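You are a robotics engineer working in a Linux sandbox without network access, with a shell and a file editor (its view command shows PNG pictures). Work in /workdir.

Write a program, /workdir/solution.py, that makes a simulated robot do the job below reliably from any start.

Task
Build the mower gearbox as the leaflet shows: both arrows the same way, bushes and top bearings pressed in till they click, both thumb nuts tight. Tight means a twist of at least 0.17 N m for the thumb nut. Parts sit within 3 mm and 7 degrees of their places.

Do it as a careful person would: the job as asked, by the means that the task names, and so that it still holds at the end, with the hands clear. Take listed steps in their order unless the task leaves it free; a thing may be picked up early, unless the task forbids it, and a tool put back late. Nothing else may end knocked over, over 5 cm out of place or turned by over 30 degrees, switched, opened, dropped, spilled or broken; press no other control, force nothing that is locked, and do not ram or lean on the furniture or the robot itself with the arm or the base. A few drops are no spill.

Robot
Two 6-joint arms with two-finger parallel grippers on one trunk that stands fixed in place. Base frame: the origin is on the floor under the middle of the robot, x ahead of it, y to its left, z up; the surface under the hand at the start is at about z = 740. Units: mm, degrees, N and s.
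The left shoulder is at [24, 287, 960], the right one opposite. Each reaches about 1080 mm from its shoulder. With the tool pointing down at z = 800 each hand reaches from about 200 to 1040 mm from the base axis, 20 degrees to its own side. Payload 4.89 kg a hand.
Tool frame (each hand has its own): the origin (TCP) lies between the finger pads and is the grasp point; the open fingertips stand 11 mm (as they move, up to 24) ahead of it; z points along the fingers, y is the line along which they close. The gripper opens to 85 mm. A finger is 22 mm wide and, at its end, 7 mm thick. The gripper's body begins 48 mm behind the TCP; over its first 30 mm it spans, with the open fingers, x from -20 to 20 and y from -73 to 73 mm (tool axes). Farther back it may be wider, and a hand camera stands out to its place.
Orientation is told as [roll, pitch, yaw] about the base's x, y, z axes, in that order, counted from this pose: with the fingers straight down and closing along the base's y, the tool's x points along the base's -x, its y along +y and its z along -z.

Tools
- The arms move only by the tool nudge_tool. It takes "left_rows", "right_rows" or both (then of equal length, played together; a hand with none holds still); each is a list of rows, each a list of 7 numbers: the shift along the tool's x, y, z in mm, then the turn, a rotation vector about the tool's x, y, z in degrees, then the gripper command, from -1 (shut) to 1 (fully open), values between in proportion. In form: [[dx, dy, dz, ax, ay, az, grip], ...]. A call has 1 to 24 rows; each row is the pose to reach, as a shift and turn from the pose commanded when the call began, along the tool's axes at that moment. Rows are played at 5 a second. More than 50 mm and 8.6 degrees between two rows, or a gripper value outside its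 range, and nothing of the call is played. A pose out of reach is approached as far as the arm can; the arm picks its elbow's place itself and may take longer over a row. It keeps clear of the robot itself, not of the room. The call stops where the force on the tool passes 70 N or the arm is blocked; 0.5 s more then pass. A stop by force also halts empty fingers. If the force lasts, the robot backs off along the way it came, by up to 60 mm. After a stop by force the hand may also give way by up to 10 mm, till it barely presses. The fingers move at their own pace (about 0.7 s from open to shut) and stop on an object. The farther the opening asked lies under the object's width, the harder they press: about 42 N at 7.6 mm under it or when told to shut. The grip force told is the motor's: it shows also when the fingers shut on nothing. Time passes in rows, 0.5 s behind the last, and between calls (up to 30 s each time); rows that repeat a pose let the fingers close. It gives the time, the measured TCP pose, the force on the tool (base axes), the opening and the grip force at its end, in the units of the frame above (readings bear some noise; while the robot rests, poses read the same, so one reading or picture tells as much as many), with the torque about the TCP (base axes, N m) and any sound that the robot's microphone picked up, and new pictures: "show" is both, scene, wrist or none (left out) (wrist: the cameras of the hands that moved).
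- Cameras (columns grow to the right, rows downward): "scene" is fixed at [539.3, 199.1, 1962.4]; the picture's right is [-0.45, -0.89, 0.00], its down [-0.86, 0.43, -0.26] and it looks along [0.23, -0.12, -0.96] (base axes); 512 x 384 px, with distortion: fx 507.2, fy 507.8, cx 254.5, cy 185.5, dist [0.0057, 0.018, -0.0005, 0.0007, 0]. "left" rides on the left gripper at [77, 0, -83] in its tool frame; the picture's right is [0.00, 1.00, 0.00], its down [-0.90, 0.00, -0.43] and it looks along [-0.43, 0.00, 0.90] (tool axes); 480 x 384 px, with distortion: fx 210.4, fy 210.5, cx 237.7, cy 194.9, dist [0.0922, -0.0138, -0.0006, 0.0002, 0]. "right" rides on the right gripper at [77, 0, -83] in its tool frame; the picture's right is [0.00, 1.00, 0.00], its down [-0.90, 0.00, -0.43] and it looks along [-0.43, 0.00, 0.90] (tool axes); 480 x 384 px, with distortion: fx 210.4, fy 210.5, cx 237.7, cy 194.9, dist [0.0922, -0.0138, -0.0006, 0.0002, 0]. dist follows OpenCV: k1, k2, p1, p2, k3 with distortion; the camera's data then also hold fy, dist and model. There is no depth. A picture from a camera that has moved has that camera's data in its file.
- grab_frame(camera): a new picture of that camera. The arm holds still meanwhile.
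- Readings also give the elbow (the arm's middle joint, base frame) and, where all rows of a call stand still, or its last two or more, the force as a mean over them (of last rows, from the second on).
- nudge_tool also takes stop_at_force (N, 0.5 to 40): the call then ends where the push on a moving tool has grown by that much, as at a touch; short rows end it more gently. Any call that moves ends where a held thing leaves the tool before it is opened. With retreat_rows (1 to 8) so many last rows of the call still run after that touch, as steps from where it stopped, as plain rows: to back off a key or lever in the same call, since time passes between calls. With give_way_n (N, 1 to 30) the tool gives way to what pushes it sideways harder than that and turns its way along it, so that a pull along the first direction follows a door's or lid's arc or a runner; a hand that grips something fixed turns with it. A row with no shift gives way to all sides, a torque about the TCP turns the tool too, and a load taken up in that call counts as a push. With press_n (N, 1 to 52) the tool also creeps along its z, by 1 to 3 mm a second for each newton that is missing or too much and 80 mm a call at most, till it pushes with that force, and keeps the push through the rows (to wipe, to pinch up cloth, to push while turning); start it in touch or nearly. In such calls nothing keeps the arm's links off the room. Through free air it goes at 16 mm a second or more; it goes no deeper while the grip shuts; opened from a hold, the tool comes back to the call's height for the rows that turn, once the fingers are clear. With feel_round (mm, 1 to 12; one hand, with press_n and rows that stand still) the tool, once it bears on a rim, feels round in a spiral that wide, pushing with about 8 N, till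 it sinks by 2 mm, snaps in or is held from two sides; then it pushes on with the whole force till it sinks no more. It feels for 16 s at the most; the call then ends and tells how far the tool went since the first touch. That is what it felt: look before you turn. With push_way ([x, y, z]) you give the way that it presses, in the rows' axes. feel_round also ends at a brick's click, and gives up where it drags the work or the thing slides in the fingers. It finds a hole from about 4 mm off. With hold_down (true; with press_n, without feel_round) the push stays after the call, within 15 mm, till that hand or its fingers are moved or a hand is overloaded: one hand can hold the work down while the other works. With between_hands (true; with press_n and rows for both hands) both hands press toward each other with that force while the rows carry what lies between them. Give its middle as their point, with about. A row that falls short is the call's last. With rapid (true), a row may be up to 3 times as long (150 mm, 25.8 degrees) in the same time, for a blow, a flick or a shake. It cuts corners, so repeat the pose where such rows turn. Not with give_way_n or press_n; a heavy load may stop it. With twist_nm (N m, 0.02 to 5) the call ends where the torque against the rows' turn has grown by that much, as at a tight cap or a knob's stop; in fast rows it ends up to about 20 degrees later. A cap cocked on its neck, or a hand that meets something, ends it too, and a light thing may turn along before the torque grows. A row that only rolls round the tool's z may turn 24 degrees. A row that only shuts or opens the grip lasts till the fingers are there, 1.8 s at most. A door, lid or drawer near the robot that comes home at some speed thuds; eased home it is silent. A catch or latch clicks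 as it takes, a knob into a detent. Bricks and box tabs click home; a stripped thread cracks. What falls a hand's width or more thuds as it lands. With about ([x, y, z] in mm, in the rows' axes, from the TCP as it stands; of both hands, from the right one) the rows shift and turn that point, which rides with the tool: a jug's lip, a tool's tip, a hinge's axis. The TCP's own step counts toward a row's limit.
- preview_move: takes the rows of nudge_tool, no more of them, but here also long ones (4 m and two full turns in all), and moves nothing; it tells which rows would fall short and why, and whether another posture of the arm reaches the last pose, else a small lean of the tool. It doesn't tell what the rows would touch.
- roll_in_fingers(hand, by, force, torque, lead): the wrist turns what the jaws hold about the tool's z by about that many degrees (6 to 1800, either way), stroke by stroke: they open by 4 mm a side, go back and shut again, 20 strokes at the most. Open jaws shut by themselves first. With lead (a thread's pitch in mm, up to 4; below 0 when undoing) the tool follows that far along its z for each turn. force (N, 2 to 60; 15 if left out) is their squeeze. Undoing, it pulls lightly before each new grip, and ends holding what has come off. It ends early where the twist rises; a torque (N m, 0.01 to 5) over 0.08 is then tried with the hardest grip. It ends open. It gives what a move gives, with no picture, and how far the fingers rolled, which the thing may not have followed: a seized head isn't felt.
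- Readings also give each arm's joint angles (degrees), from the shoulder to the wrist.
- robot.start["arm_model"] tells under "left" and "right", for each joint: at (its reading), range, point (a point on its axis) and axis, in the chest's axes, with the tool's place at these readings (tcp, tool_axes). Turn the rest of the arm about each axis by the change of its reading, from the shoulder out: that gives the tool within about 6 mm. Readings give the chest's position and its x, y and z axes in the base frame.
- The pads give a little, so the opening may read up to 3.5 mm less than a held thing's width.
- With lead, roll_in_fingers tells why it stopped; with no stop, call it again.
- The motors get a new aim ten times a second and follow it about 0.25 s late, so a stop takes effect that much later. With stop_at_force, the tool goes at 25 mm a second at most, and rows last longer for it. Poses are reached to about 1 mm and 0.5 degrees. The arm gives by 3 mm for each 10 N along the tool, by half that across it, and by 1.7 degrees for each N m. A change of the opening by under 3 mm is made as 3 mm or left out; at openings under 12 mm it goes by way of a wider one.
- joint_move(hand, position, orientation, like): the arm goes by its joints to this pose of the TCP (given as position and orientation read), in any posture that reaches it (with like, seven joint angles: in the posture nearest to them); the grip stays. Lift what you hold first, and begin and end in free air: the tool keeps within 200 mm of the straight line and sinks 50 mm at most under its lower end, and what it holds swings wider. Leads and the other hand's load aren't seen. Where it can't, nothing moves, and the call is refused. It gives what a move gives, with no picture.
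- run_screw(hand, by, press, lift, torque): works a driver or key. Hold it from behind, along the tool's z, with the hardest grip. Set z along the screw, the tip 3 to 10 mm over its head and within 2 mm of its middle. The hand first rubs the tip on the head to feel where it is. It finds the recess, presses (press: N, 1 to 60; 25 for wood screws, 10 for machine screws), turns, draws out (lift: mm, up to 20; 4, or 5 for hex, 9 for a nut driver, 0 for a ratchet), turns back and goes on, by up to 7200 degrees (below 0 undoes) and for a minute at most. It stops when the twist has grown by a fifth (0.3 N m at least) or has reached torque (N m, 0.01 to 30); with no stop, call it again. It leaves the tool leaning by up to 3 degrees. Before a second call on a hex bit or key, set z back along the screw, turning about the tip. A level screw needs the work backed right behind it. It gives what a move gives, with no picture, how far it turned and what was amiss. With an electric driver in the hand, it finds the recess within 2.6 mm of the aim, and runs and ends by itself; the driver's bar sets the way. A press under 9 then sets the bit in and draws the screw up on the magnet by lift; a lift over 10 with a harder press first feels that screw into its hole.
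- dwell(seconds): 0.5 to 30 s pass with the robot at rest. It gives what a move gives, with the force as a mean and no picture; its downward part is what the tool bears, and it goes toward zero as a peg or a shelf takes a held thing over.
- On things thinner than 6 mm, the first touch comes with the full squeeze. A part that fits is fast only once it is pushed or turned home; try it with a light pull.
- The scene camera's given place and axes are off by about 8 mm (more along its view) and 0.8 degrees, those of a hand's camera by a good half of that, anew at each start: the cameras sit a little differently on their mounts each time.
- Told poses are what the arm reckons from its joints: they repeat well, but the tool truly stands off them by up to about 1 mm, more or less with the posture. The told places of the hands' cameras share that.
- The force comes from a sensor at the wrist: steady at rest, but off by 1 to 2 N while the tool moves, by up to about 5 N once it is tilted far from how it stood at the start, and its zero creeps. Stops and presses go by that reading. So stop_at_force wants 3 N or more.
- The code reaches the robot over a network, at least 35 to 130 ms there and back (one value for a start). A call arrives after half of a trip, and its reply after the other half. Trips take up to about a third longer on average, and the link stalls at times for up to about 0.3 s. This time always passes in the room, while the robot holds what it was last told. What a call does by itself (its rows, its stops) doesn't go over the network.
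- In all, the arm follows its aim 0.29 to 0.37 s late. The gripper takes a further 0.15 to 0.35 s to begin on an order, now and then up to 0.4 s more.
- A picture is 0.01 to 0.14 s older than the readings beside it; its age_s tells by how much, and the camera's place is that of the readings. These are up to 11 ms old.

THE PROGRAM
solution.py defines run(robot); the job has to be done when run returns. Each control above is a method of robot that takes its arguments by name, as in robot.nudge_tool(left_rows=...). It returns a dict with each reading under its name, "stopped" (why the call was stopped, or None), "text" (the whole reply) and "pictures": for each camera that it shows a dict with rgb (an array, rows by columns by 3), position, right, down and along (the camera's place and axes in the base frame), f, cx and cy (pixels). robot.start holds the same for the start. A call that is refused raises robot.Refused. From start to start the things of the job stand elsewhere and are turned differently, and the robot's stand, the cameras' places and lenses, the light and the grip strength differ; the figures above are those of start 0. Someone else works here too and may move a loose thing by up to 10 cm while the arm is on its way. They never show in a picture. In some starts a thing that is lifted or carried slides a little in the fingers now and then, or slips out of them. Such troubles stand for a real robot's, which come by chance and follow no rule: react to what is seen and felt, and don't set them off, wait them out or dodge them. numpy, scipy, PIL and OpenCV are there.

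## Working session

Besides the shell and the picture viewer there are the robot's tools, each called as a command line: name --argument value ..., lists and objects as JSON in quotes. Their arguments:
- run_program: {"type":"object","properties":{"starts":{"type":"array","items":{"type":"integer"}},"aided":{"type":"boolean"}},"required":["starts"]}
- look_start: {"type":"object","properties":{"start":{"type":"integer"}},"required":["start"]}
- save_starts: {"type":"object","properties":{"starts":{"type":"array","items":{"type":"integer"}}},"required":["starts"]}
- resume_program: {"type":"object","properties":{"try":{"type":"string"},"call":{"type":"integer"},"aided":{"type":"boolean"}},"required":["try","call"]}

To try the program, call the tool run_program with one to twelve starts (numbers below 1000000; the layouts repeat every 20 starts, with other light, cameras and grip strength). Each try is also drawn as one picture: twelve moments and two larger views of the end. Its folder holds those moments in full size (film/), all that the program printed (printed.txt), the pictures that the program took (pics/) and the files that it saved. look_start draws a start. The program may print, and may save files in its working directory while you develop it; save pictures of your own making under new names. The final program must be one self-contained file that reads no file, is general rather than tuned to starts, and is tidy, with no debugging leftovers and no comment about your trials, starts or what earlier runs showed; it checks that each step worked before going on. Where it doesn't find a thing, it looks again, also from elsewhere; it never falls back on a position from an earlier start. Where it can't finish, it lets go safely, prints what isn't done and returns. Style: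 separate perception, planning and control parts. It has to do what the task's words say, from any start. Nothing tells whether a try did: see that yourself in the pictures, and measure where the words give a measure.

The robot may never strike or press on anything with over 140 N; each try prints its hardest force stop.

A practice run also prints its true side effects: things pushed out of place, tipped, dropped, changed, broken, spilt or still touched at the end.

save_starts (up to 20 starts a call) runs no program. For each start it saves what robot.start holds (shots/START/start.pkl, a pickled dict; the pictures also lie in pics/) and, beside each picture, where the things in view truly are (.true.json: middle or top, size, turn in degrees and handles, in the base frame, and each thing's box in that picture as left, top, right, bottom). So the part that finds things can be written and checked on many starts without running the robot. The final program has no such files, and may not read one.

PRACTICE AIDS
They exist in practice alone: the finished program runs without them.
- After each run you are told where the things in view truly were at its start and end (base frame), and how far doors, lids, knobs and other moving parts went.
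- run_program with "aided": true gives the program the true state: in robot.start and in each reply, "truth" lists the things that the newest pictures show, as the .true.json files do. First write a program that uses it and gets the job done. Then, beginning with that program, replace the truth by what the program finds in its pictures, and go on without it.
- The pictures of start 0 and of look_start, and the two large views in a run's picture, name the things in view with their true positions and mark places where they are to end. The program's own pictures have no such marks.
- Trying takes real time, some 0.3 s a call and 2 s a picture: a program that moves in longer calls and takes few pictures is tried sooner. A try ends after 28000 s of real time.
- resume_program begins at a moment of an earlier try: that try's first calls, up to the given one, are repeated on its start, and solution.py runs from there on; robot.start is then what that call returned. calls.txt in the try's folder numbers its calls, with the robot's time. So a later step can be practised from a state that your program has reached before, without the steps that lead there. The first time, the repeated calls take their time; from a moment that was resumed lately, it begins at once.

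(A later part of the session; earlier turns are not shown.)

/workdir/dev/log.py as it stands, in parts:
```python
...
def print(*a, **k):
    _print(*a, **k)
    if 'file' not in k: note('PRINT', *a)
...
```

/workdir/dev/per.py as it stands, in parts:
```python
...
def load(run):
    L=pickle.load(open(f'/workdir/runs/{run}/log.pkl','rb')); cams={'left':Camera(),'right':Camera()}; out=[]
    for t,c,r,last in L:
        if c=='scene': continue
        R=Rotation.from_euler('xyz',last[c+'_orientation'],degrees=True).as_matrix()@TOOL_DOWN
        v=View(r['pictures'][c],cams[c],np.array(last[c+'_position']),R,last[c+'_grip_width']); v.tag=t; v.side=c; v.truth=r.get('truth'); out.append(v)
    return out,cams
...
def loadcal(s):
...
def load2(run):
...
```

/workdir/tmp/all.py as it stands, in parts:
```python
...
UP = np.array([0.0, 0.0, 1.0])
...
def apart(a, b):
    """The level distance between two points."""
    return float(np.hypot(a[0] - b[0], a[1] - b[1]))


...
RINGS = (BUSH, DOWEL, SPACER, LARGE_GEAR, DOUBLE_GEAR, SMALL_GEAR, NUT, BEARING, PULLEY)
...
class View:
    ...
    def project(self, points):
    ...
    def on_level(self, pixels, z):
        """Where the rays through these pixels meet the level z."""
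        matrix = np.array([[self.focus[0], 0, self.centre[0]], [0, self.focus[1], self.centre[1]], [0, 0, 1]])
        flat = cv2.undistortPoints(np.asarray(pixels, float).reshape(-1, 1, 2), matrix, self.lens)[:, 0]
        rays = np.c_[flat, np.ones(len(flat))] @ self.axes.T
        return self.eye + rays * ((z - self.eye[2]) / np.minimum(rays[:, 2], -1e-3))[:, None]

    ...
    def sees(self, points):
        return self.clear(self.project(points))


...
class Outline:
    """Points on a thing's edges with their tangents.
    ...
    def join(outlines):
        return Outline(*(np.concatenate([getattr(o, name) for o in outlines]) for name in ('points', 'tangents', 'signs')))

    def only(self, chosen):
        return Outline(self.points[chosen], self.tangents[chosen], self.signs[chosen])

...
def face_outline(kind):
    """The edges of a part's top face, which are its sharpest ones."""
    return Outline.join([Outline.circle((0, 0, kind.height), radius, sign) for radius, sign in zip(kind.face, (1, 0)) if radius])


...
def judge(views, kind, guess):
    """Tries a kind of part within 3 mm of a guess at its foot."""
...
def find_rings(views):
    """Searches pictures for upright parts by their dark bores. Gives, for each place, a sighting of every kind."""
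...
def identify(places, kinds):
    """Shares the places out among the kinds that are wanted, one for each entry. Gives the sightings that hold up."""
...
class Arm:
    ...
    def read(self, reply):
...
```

```bash
cd /workdir && cat > dev/f6.py <<'E'
exec(open('/workdir/dev/per.py').read())
cv2.setNumThreads(1)
# store truth-kind places once (from the current finder), then compare variants of judge
import os
DATA=[]
for s in sys.argv[2:]:
    if len(s)==2: vs,cams,base,th=loadcal(s); vs=[v for v in vs if v.tag=='survey']
    else: vs,cams=load2('021_start'+s); vs=vs[:24]
    f=f'/workdir/tmp/ident_{s}.pkl'
    if not os.path.exists(f):
        I=identify(find_rings(vs),[k for k in RINGS for _ in range(k.count)]); pickle.dump([(i.kind.name,i.foot) for i in I],open(f,'wb'))
    I=pickle.load(open(f,'rb')); K={k.name:k for k in RINGS}
    exec(open(sys.argv[1]).read())
    out=[]
    for n,foot in I:
        k=K[n]; top=foot+(k.height-k.bore[1])*UP; v=min((v for v in vs if v.sees(top[None])[0]),key=lambda v:apart(v.eye,top))
        S={q.name:judge(vs,q,np.r_[v.on_level(v.project(top),740+q.height-q.bore[1])[0][:2],740.]) for q in RINGS}
        o=max((q for q in S if q!=n),key=lambda q:S[q].score)
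        out.append((round(S[n].score-S[o].score),n,o,round(S[n].score),round(float(S[n].agreement),2)))
    print(s,len(I),sorted(out)[:2],'low',min(o[3] for o in out),min(o[4] for o in out))
E
echo "" > tmp/v0.py
cat > tmp/v1.py <<'E'
if '_po' not in globals():
    _po=part_outline
    def part_outline(kind,eye):
        o=_po(kind,eye); return Outline.join([o,face_outline(kind)])
E
cat > tmp/v2.py <<'E'
if '_po' not in globals():
    _po=part_outline
    def part_outline(kind,eye):
        o=_po(kind,eye); o=o.only((o.signs==0)&((o.points[:,2]<kind.height-1.3)|(np.abs(o.tangents[:,2])>.5))); return Outline.join([o,face_outline(kind)])
E
ALL="21 22 23 24 25 26 29 30 32 33 36 39 2 4 5 6"
export OMP_NUM_THREADS=1; python3 dev/f6.py tmp/v0.py $ALL; (python3 dev/f6.py tmp/v1.py $ALL > tmp/o1 & python3 dev/f6.py tmp/v2.py $ALL > tmp/o2; wait; echo; cat tmp/o1; echo; cat tmp/o2)
```

```text
21 15 [(-7, 'thumb nut', 'top bearing', 18, 0.83), (20, 'large gear', 'top bearing', 40, 0.64)] low 18 0.57
22 15 [(11, 'small gear', 'dowel', 27, 0.78), (16, 'double gear', 'thumb nut', 18, 0.55)] low 18 0.55
23 15 [(16, 'bush', 'top bearing', 30, 0.75), (16, 'bush', 'top bearing', 37, 0.82)] low 19 0.52
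24 15 [(15, 'small gear', 'top bearing', 31, 0.81), (19, 'bush', 'dowel', 36, 0.78)] low 18 0.55
25 15 [(-16, 'thumb nut', 'top bearing', 18, 0.85), (7, 'large gear', 'top bearing', 40, 0.64)] low 18 0.58
26 15 [(17, 'small gear', 'top bearing', 35, 0.85), (19, 'large gear', 'pulley', 39, 0.62)] low 20 0.59
29 15 [(13, 'large gear', 'small gear', 39, 0.63), (16, 'bush', 'top bearing', 33, 0.8)] low 23 0.63
30 15 [(-1, 'small gear', 'spacer', 28, 0.77), (14, 'bush', 'top bearing', 29, 0.8)] low 21 0.6
32 15 [(13, 'bush', 'dowel', 29, 0.72), (13, 'large gear', 'pulley', 40, 0.68)] low 25 0.68
33 15 [(14, 'large gear', 'pulley', 44, 0.67), (16, 'small gear', 'top bearing', 30, 0.78)] low 21 0.57
36 15 [(3, 'large gear', 'top bearing', 46, 0.69), (15, 'small gear', 'dowel', 31, 0.82)] low 18 0.64
39 15 [(14, 'large gear', 'pulley', 40, 0.64), (19, 'bush', 'top bearing', 30, 0.74)] low 25 0.64
2 15 [(10, 'small gear', 'top bearing', 29, 0.78), (15, 'dowel', 'bush', 21, 0.78)] low 21 0.59
4 15 [(2, 'large gear', 'top bearing', 50, 0.72), (14, 'bush', 'top bearing', 30, 0.75)] low 22 0.59
5 15 [(8, 'large gear', 'pulley', 48, 0.7), (15, 'thumb nut', 'top bearing', 43, 0.89)] low 22 0.62
6 15 [(15, 'bush', 'dowel', 25, 0.73), (16, 'large gear', 'top bearing', 42, 0.64)] low 20 0.62

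21 15 [(10, 'thumb nut', 'top bearing', 46, 0.86), (11, 'large gear', 'dowel', 60, 0.68)] low 43 0.62
22 15 [(12, 'small gear', 'dowel', 51, 0.82), (14, 'large gear', 'dowel', 63, 0.71)] low 35 0.62
23 15 [(17, 'bush', 'top bearing', 52, 0.77), (17, 'small gear', 'dowel', 53, 0.81)] low 38 0.6
24 15 [(18, 'small gear', 'dowel', 57, 0.84), (20, 'large gear', 'pulley', 64, 0.71)] low 40 0.61
25 15 [(-4, 'thumb nut', 'top bearing', 50, 0.9), (11, 'large gear', 'small gear', 63, 0.71)] low 45 0.65
26 15 [(11, 'large gear', 'dowel', 58, 0.67), (21, 'small gear', 'dowel', 65, 0.9)] low 39 0.64
29 15 [(9, 'large gear', 'small gear', 57, 0.67), (18, 'bush', 'top bearing', 57, 0.82)] low 47 0.67
30 15 [(1, 'small gear', 'spacer', 52, 0.81), (12, 'large gear', 'dowel', 60, 0.67)] low 46 0.67
32 15 [(13, 'large gear', 'pulley', 60, 0.72), (15, 'bush', 'dowel', 50, 0.75)] low 48 0.72
33 15 [(15, 'large gear', 'dowel', 64, 0.71), (18, 'pulley', 'dowel', 70, 0.73)] low 43 0.64
36 15 [(6, 'large gear', 'top bearing', 69, 0.73), (18, 'small gear', 'dowel', 59, 0.87)] low 39 0.67
39 15 [(12, 'large gear', 'dowel', 60, 0.69), (18, 'bush', 'top bearing', 51, 0.76)] low 50 0.69
2 15 [(13, 'large gear', 'dowel', 63, 0.7), (13, 'small gear', 'top bearing', 53, 0.81)] low 44 0.65
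4 15 [(1, 'large gear', 'top bearing', 72, 0.76), (14, 'bush', 'top bearing', 56, 0.81)] low 47 0.65
5 15 [(10, 'large gear', 'pulley', 67, 0.72), (21, 'pulley', 'dowel', 68, 0.72)] low 47 0.67
6 15 [(11, 'large gear', 'dowel', 61, 0.68), (14, 'pulley', 'dowel', 60, 0.67)] low 44 0.66

21 15 [(-8, 'thumb nut', 'top bearing', 18, 0.84), (17, 'large gear', 'dowel', 45, 0.68)] low 18 0.56
22 15 [(9, 'small gear', 'dowel', 30, 0.82), (12, 'double gear', 'thumb nut', 16, 0.53)] low 16 0.53
23 15 [(13, 'bush', 'top bearing', 31, 0.76), (14, 'small gear', 'dowel', 32, 0.81)] low 23 0.56
24 15 [(15, 'small gear', 'dowel', 34, 0.84), (16, 'bush', 'dowel', 38, 0.8)] low 24 0.55
25 15 [(-12, 'thumb nut', 'top bearing', 22, 0.9), (9, 'large gear', 'top bearing', 44, 0.68)] low 22 0.62
26 15 [(16, 'bush', 'top bearing', 36, 0.83), (16, 'large gear', 'dowel', 44, 0.67)] low 26 0.61
29 15 [(13, 'bush', 'top bearing', 35, 0.81), (13, 'large gear', 'small gear', 44, 0.68)] low 31 0.68
30 15 [(-1, 'small gear', 'spacer', 32, 0.82), (13, 'bush', 'top bearing', 32, 0.83)] low 30 0.65
32 15 [(12, 'bush', 'dowel', 31, 0.74), (12, 'large gear', 'pulley', 43, 0.7)] low 28 0.7
33 15 [(15, 'small gear', 'dowel', 33, 0.83), (17, 'bush', 'top bearing', 37, 0.74)] low 27 0.62
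36 15 [(8, 'large gear', 'top bearing', 54, 0.75), (12, 'small gear', 'dowel', 34, 0.87)] low 25 0.63
39 15 [(15, 'large gear', 'pulley', 44, 0.68), (16, 'bush', 'top bearing', 30, 0.74)] low 30 0.68
2 15 [(9, 'small gear', 'top bearing', 31, 0.81), (20, 'bush', 'dowel', 31, 0.69)] low 28 0.6
4 15 [(4, 'large gear', 'top bearing', 55, 0.77), (13, 'bush', 'top bearing', 33, 0.78)] low 30 0.63
5 15 [(11, 'large gear', 'pulley', 53, 0.75), (14, 'thumb nut', 'top bearing', 44, 0.91)] low 30 0.68
6 15 [(15, 'bush', 'dowel', 27, 0.76), (16, 'bush', 'dowel', 33, 0.75)] low 27 0.66
```

```bash
cd /workdir && sed -n '112,215p' runs/021_start2/notes.txt | grep -v "noted\|truth in" | cut -c1-250
```

```text
[324 643]   set down [897.   318.   739.73]
[326 645]   locate double gear [896.69 317.74 739.73] moved [-0.31 -0.26  0.  ] 0.81 83
[330 655]   picked left double gear yaw 137 tilt 0 w 21.3 [ 0.1 -0.3 -2.6]
[332 660]   body [784.13 -61.73 740.15] 237.96 moved [0.09 0.1  0.42] 0.0 0.74 172
[335 670]   lowered 26.3 end 24.8 yaw 238 F [0.4 0.1 2.4] w 21.3
[337 673] STEP putting in a small gear cpu 135
[340 677]   locate small gear [800.79 183.84 739.73] moved [-0.16  0.02  0.  ] 0.53 29
[344 686]   picked left small gear yaw -128 tilt 0 w 22.0 [-0.3 -0.2 -1.2]
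[346 690]   body [784.18 -61.73 740.4 ] 237.94 moved [ 0.05 -0.    0.67] -0.02 0.8 132
[349 700]   lowered 38.5 end 36.8 yaw 238 F [-0.3  0.   2.3] w 22.0
[351 704] STEP checking the large gear cpu 136
[356 714]   bears -0.22 F [-0.4  0.   1.3] w 13.1
[357 717]    !! left nudge_tool [808.1, -25.7, 813.1] [-0.8, 0.3, 2.6] 16.3 [] stopped in row 6 (left hand): the force on the tool passed its limit at 70 N (the readings are from after the stop); the commanded pose is now the mea stops so far: 1, the
[357 717]   pressed False 49.01 F [-0.8  0.3  2.6] w 16.3
[360 722] STEP checking the double gear cpu 136
[364 731]   bears 0.08 F [ 0.2 -0.6  0.8] w 13.1
[365 734]   pressed False 57.87 F [-8.8  3.6 42.8] w 12.7
[368 740]    !! left nudge_tool [784.4, -61.5, 832.6] [0.1, -0.3, 0.2] 30.8 [] stopped in row 3 (left hand): the held thing left the tool; the commanded pose is now the measured one stops so far: 1, the hardest at 70 N | stopped in row 3 (left hand):
[369 741] STEP checking the small gear cpu 136
[373 750]   bears -0.01 F [ 0.3 -0.3  0.7] w 14.1
[374 752]   pressed False 57.37 F [-6.5  2.8 42.4] w 12.7
[377 758]    !! left nudge_tool [761.7, -98.5, 831.9] [-0.5, -0.6, -0.2] 28.9 [] stopped in row 3 (left hand): the held thing left the tool; the commanded pose is now the measured one stops so far: 1, the hardest at 70 N | stopped in row 3 (left hand
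[378 759] STEP putting on the cover cpu 136
[382 769]   body [785.82 -62.37 740.75] 237.89 moved [ 1.64 -0.64  0.37] -0.04 0.86 153
[384 774]   body [ 947.15 -361.55  740.31] 113.18 moved [-0.59  0.12 -0.07] -0.02 0.97 221
[388 785]   picked right None yaw 113 tilt 0 w 42.0 [-0.4 -0.1 -5. ]
[392 800]   lowered 18.8 end 16.0 yaw 238 F [-0.3 -0.6 -2.9] w 42.0
[394 803] STEP putting in a thumb nut cpu 136
[397 808]   locate thumb nut [ 770.96 -369.41  740.37] moved [ 1.92 -1.33  0.  ] 0.5 29
[401 817]   picked right thumb nut yaw -127 tilt 0 w 22.8 [-0.1 -0.2 -1.4]
[402 819]    !! right nudge_tool [770.2, -365.8, 917.1] [-0.5, 0.1, -0.5] 0.0 [] stopped in row 5 (right hand): the held thing left the tool; the commanded pose is now the measured one stops so far: 1, the hardest at 70 N | stopped in row 5 (right ha
[403 821] PRINT putting in a thumb nut: a part has slipped out of the fingers
[406 825]   locate thumb nut [ 757.52 -242.44  740.37] moved [ 0.4  -1.12  0.  ] 0.48 28
[410 835]   picked right thumb nut yaw -131 tilt 0 w 23.9 [-0.1  0.1 -1.4]
[412 837]   body [786.29 -61.91 740.88] 237.93 moved [0.47 0.46 0.51] 0.04 0.83 143
[415 844]   lowered 86.6 end 80.2 yaw 238 F [-0.7  0.  -0.7] w 23.9
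[416 850]    !! right nudge_tool [739.4, -136.6, 850.0] [-0.4, 0.3, -0.2] 23.9 [] stopped in row 2 (right hand): it sank and bears again, or is held from two sides; the commanded pose is now the measured one stops so far: 1, the hardest at 70 N | sto
[417 852]   lowered 81.6 end 80.2 yaw 238 F [-0.5 -0.2  2.3] w 23.9
[418 914]    !! right roll_in_fingers [739.2, -136.2, 847.4] [-0.1, -0.2, -0.4] 35.5 []  stops so far: 1, the hardest at 70 N | fingers rolled: 920.0 | strokes: 6
[419 978]    !! right roll_in_fingers [739.8, -136.1, 844.9] [-0.3, 0.3, -0.7] 35.5 []  stops so far: 1, the hardest at 70 N | fingers rolled: 900.0 | strokes: 6
[420 1015]    !! right roll_in_fingers [739.8, -136.3, 844.4] [-0.2, 0.2, -0.7] 35.9 [] the twist at the wrist rose to the torque asked for stops so far: 1, the hardest at 70 N | fingers rolled: 310.0 | strokes: 4 | stopped: the twist at the wrist ro
[422 1018] STEP putting in a thumb nut cpu 138
[425 1022]   locate thumb nut [ 787.18 -387.2   740.37] moved [-0.31 -0.37  0.  ] 0.52 30
[429 1032]   picked right thumb nut yaw -83 tilt 0 w 22.8 [-0.7  0.2 -1.1]
[431 1035]   body [786.47 -62.02 740.91] 238.0 moved [ 0.18 -0.11  0.54] 0.07 0.73 266
[434 1042]   lowered 86.8 end 80.2 yaw 238 F [-0.7  0.1 -0.1] w 22.8
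[435 1047]    !! right nudge_tool [836.6, 19.5, 850.3] [0.0, 0.5, 1.0] 22.8 [] stopped in row 2 (right hand): it sank and bears again, or is held from two sides; the commanded pose is now the measured one stops so far: 1, the hardest at 70 N | stoppe
[436 1048]   lowered 81.6 end 80.2 yaw 238 F [0.  0.4 2.5] w 22.8
[437 1110]    !! right roll_in_fingers [837.3, 20.6, 847.4] [-0.4, 0.2, -0.4] 34.8 []  stops so far: 1, the hardest at 70 N | fingers rolled: 910.0 | strokes: 6
[438 1173]    !! right roll_in_fingers [837.1, 20.7, 844.8] [0.0, 0.1, -0.2] 34.8 []  stops so far: 1, the hardest at 70 N | fingers rolled: 900.0 | strokes: 6
[439 1209]    !! right roll_in_fingers [836.4, 19.9, 844.0] [-0.5, 0.5, -0.4] 34.8 [] the twist at the wrist rose to the torque asked for stops so far: 1, the hardest at 70 N | fingers rolled: 305.0 | strokes: 4 | stopped: the twist at the wrist rose
[441 1212] STEP putting in a top bearing cpu 139
[444 1218]   locate top bearing [ 848.48 -221.18  740.37] moved [0.31 0.06 0.  ] 0.99 88
[448 1227]   picked right top bearing yaw -70 tilt 0 w 23.9 [-0.5  0.4 -0.2]
[450 1230]   body [786.55 -62.1  740.8 ] 237.98 moved [ 0.08 -0.08  0.42] -0.03 0.78 194
[453 1239]   lowered 73.2 end 66.0 yaw 238 F [-0.7  0.2  0.6] w 23.9
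[454 1247]    !! right nudge_tool [763.5, -98.2, 841.5] [-1.2, -0.4, 1.0] 23.9 [] stopped in row 2 (right hand): it sank and bears again, or is held from two sides; the commanded pose is now the measured one stops so far: 1, the hardest at 70 N | sto
[456 1250]   lowered 68.4 end 66.0 yaw 238 F [-1.1  0.2  0.2] w 23.9
[458 1253] STEP pressing in a top bearing cpu 141
[463 1263]   bears 1.85 F [-0.8  0.1  0.1] w 14.1
[465 1268]    !! right nudge_tool [764.4, -98.5, 847.4] [-7.0, -3.7, 31.2] 10.8 ['snap']  heard: snap | stops so far: 1, the hardest at 70 N
[465 1268]   pressed True 82.66 F [-7.  -3.7 31.2] w 10.8
[468 1273] STEP putting in a top bearing cpu 141
[471 1280]   locate top bearing [752.79  78.04 740.37] moved [-0.21  0.04  0.  ] 1.0 89
[475 1290]   picked right top bearing yaw 102 tilt 0 w 23.9 [-0.6  0.  -0.5]
[477 1295]   body [786.24 -62.29 740.79] 237.98 moved [-0.31 -0.19  0.42] 0.01 0.78 282
[479 1303]   lowered 66.1 end 66.0 yaw 238 F [-0.6 -0.2  0. ] w 23.6
[481 1306] STEP pressing in a top bearing cpu 143
[486 1316]   bears 1.95 F [-0.7  0.1  0.7] w 14.1
[487 1318]    !! right nudge_tool [786.2, -62.0, 847.3] [-6.1, -2.3, 22.2] 14.4 ['snap']  heard: snap | stops so far: 1, the hardest at 70 N
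[487 1318]   pressed True 82.55 F [-6.1 -2.3 22.2] w 14.4
[490 1323] STEP putting in a top bearing cpu 143
[493 1330]   locate top bearing [704.57 -36.48 740.37] moved [ 1.05 -0.51  0.  ] 1.0 89
[497 1339]   picked right top bearing yaw 156 tilt 0 w 24.9 [-0.4 -0.2 -0.5]
[499 1345]   body [786.4  -62.02 741.2 ] 237.95 moved [0.16 0.27 0.82] -0.04 0.82 366
[502 1353]   lowered 68.3 end 66.0 yaw 238 F [-0.4 -0.4  0.3] w 23.9
[504 1357] STEP pressing in a top bearing cpu 144
[509 1366]   bears 1.95 F [-0.5 -0.4  1. ] w 14.1
[511 1371]    !! right nudge_tool [810.2, -26.1, 846.5] [-5.0, -4.5, 29.0] 13.7 ['snap']  heard: snap | stops so far: 1, the hardest at 70 N
[511 1371]   pressed True 81.75 F [-5.  -4.5 29. ] w 13.7
[514 1377]    !! right nudge_tool [809.7, -25.5, 864.9] [-0.4, -0.1, -0.7] 32.9 [] stopped in row 3 (right hand): the held thing left the tool; the commanded pose is now the measured one stops so far: 1, the hardest at 70 N | stopped in row 3 (right 
[515 1378] STEP putting in a pulley cpu 144
[518 1383]   locate pulley [ 739.15 -460.15  740.37] moved [ 0.54 -0.11  0.  ] 0.91 94
[522 1393]   picked right pulley yaw -120 tilt 0 w 20.7 [-0.5 -0.3 -0.9]
[524 1396]   body [786.89 -62.   740.98] 237.87 moved [0.49 0.02 0.61] -0.07 0.86 318
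[527 1404]   lowered 83.1 end 80.8 yaw 238 F [-0.4 -0.2  0.4] w 20.7
[529 1408] PRINT The gearbox is built.
[530 1412] PRINT clock 1411.5 cpu 145
```

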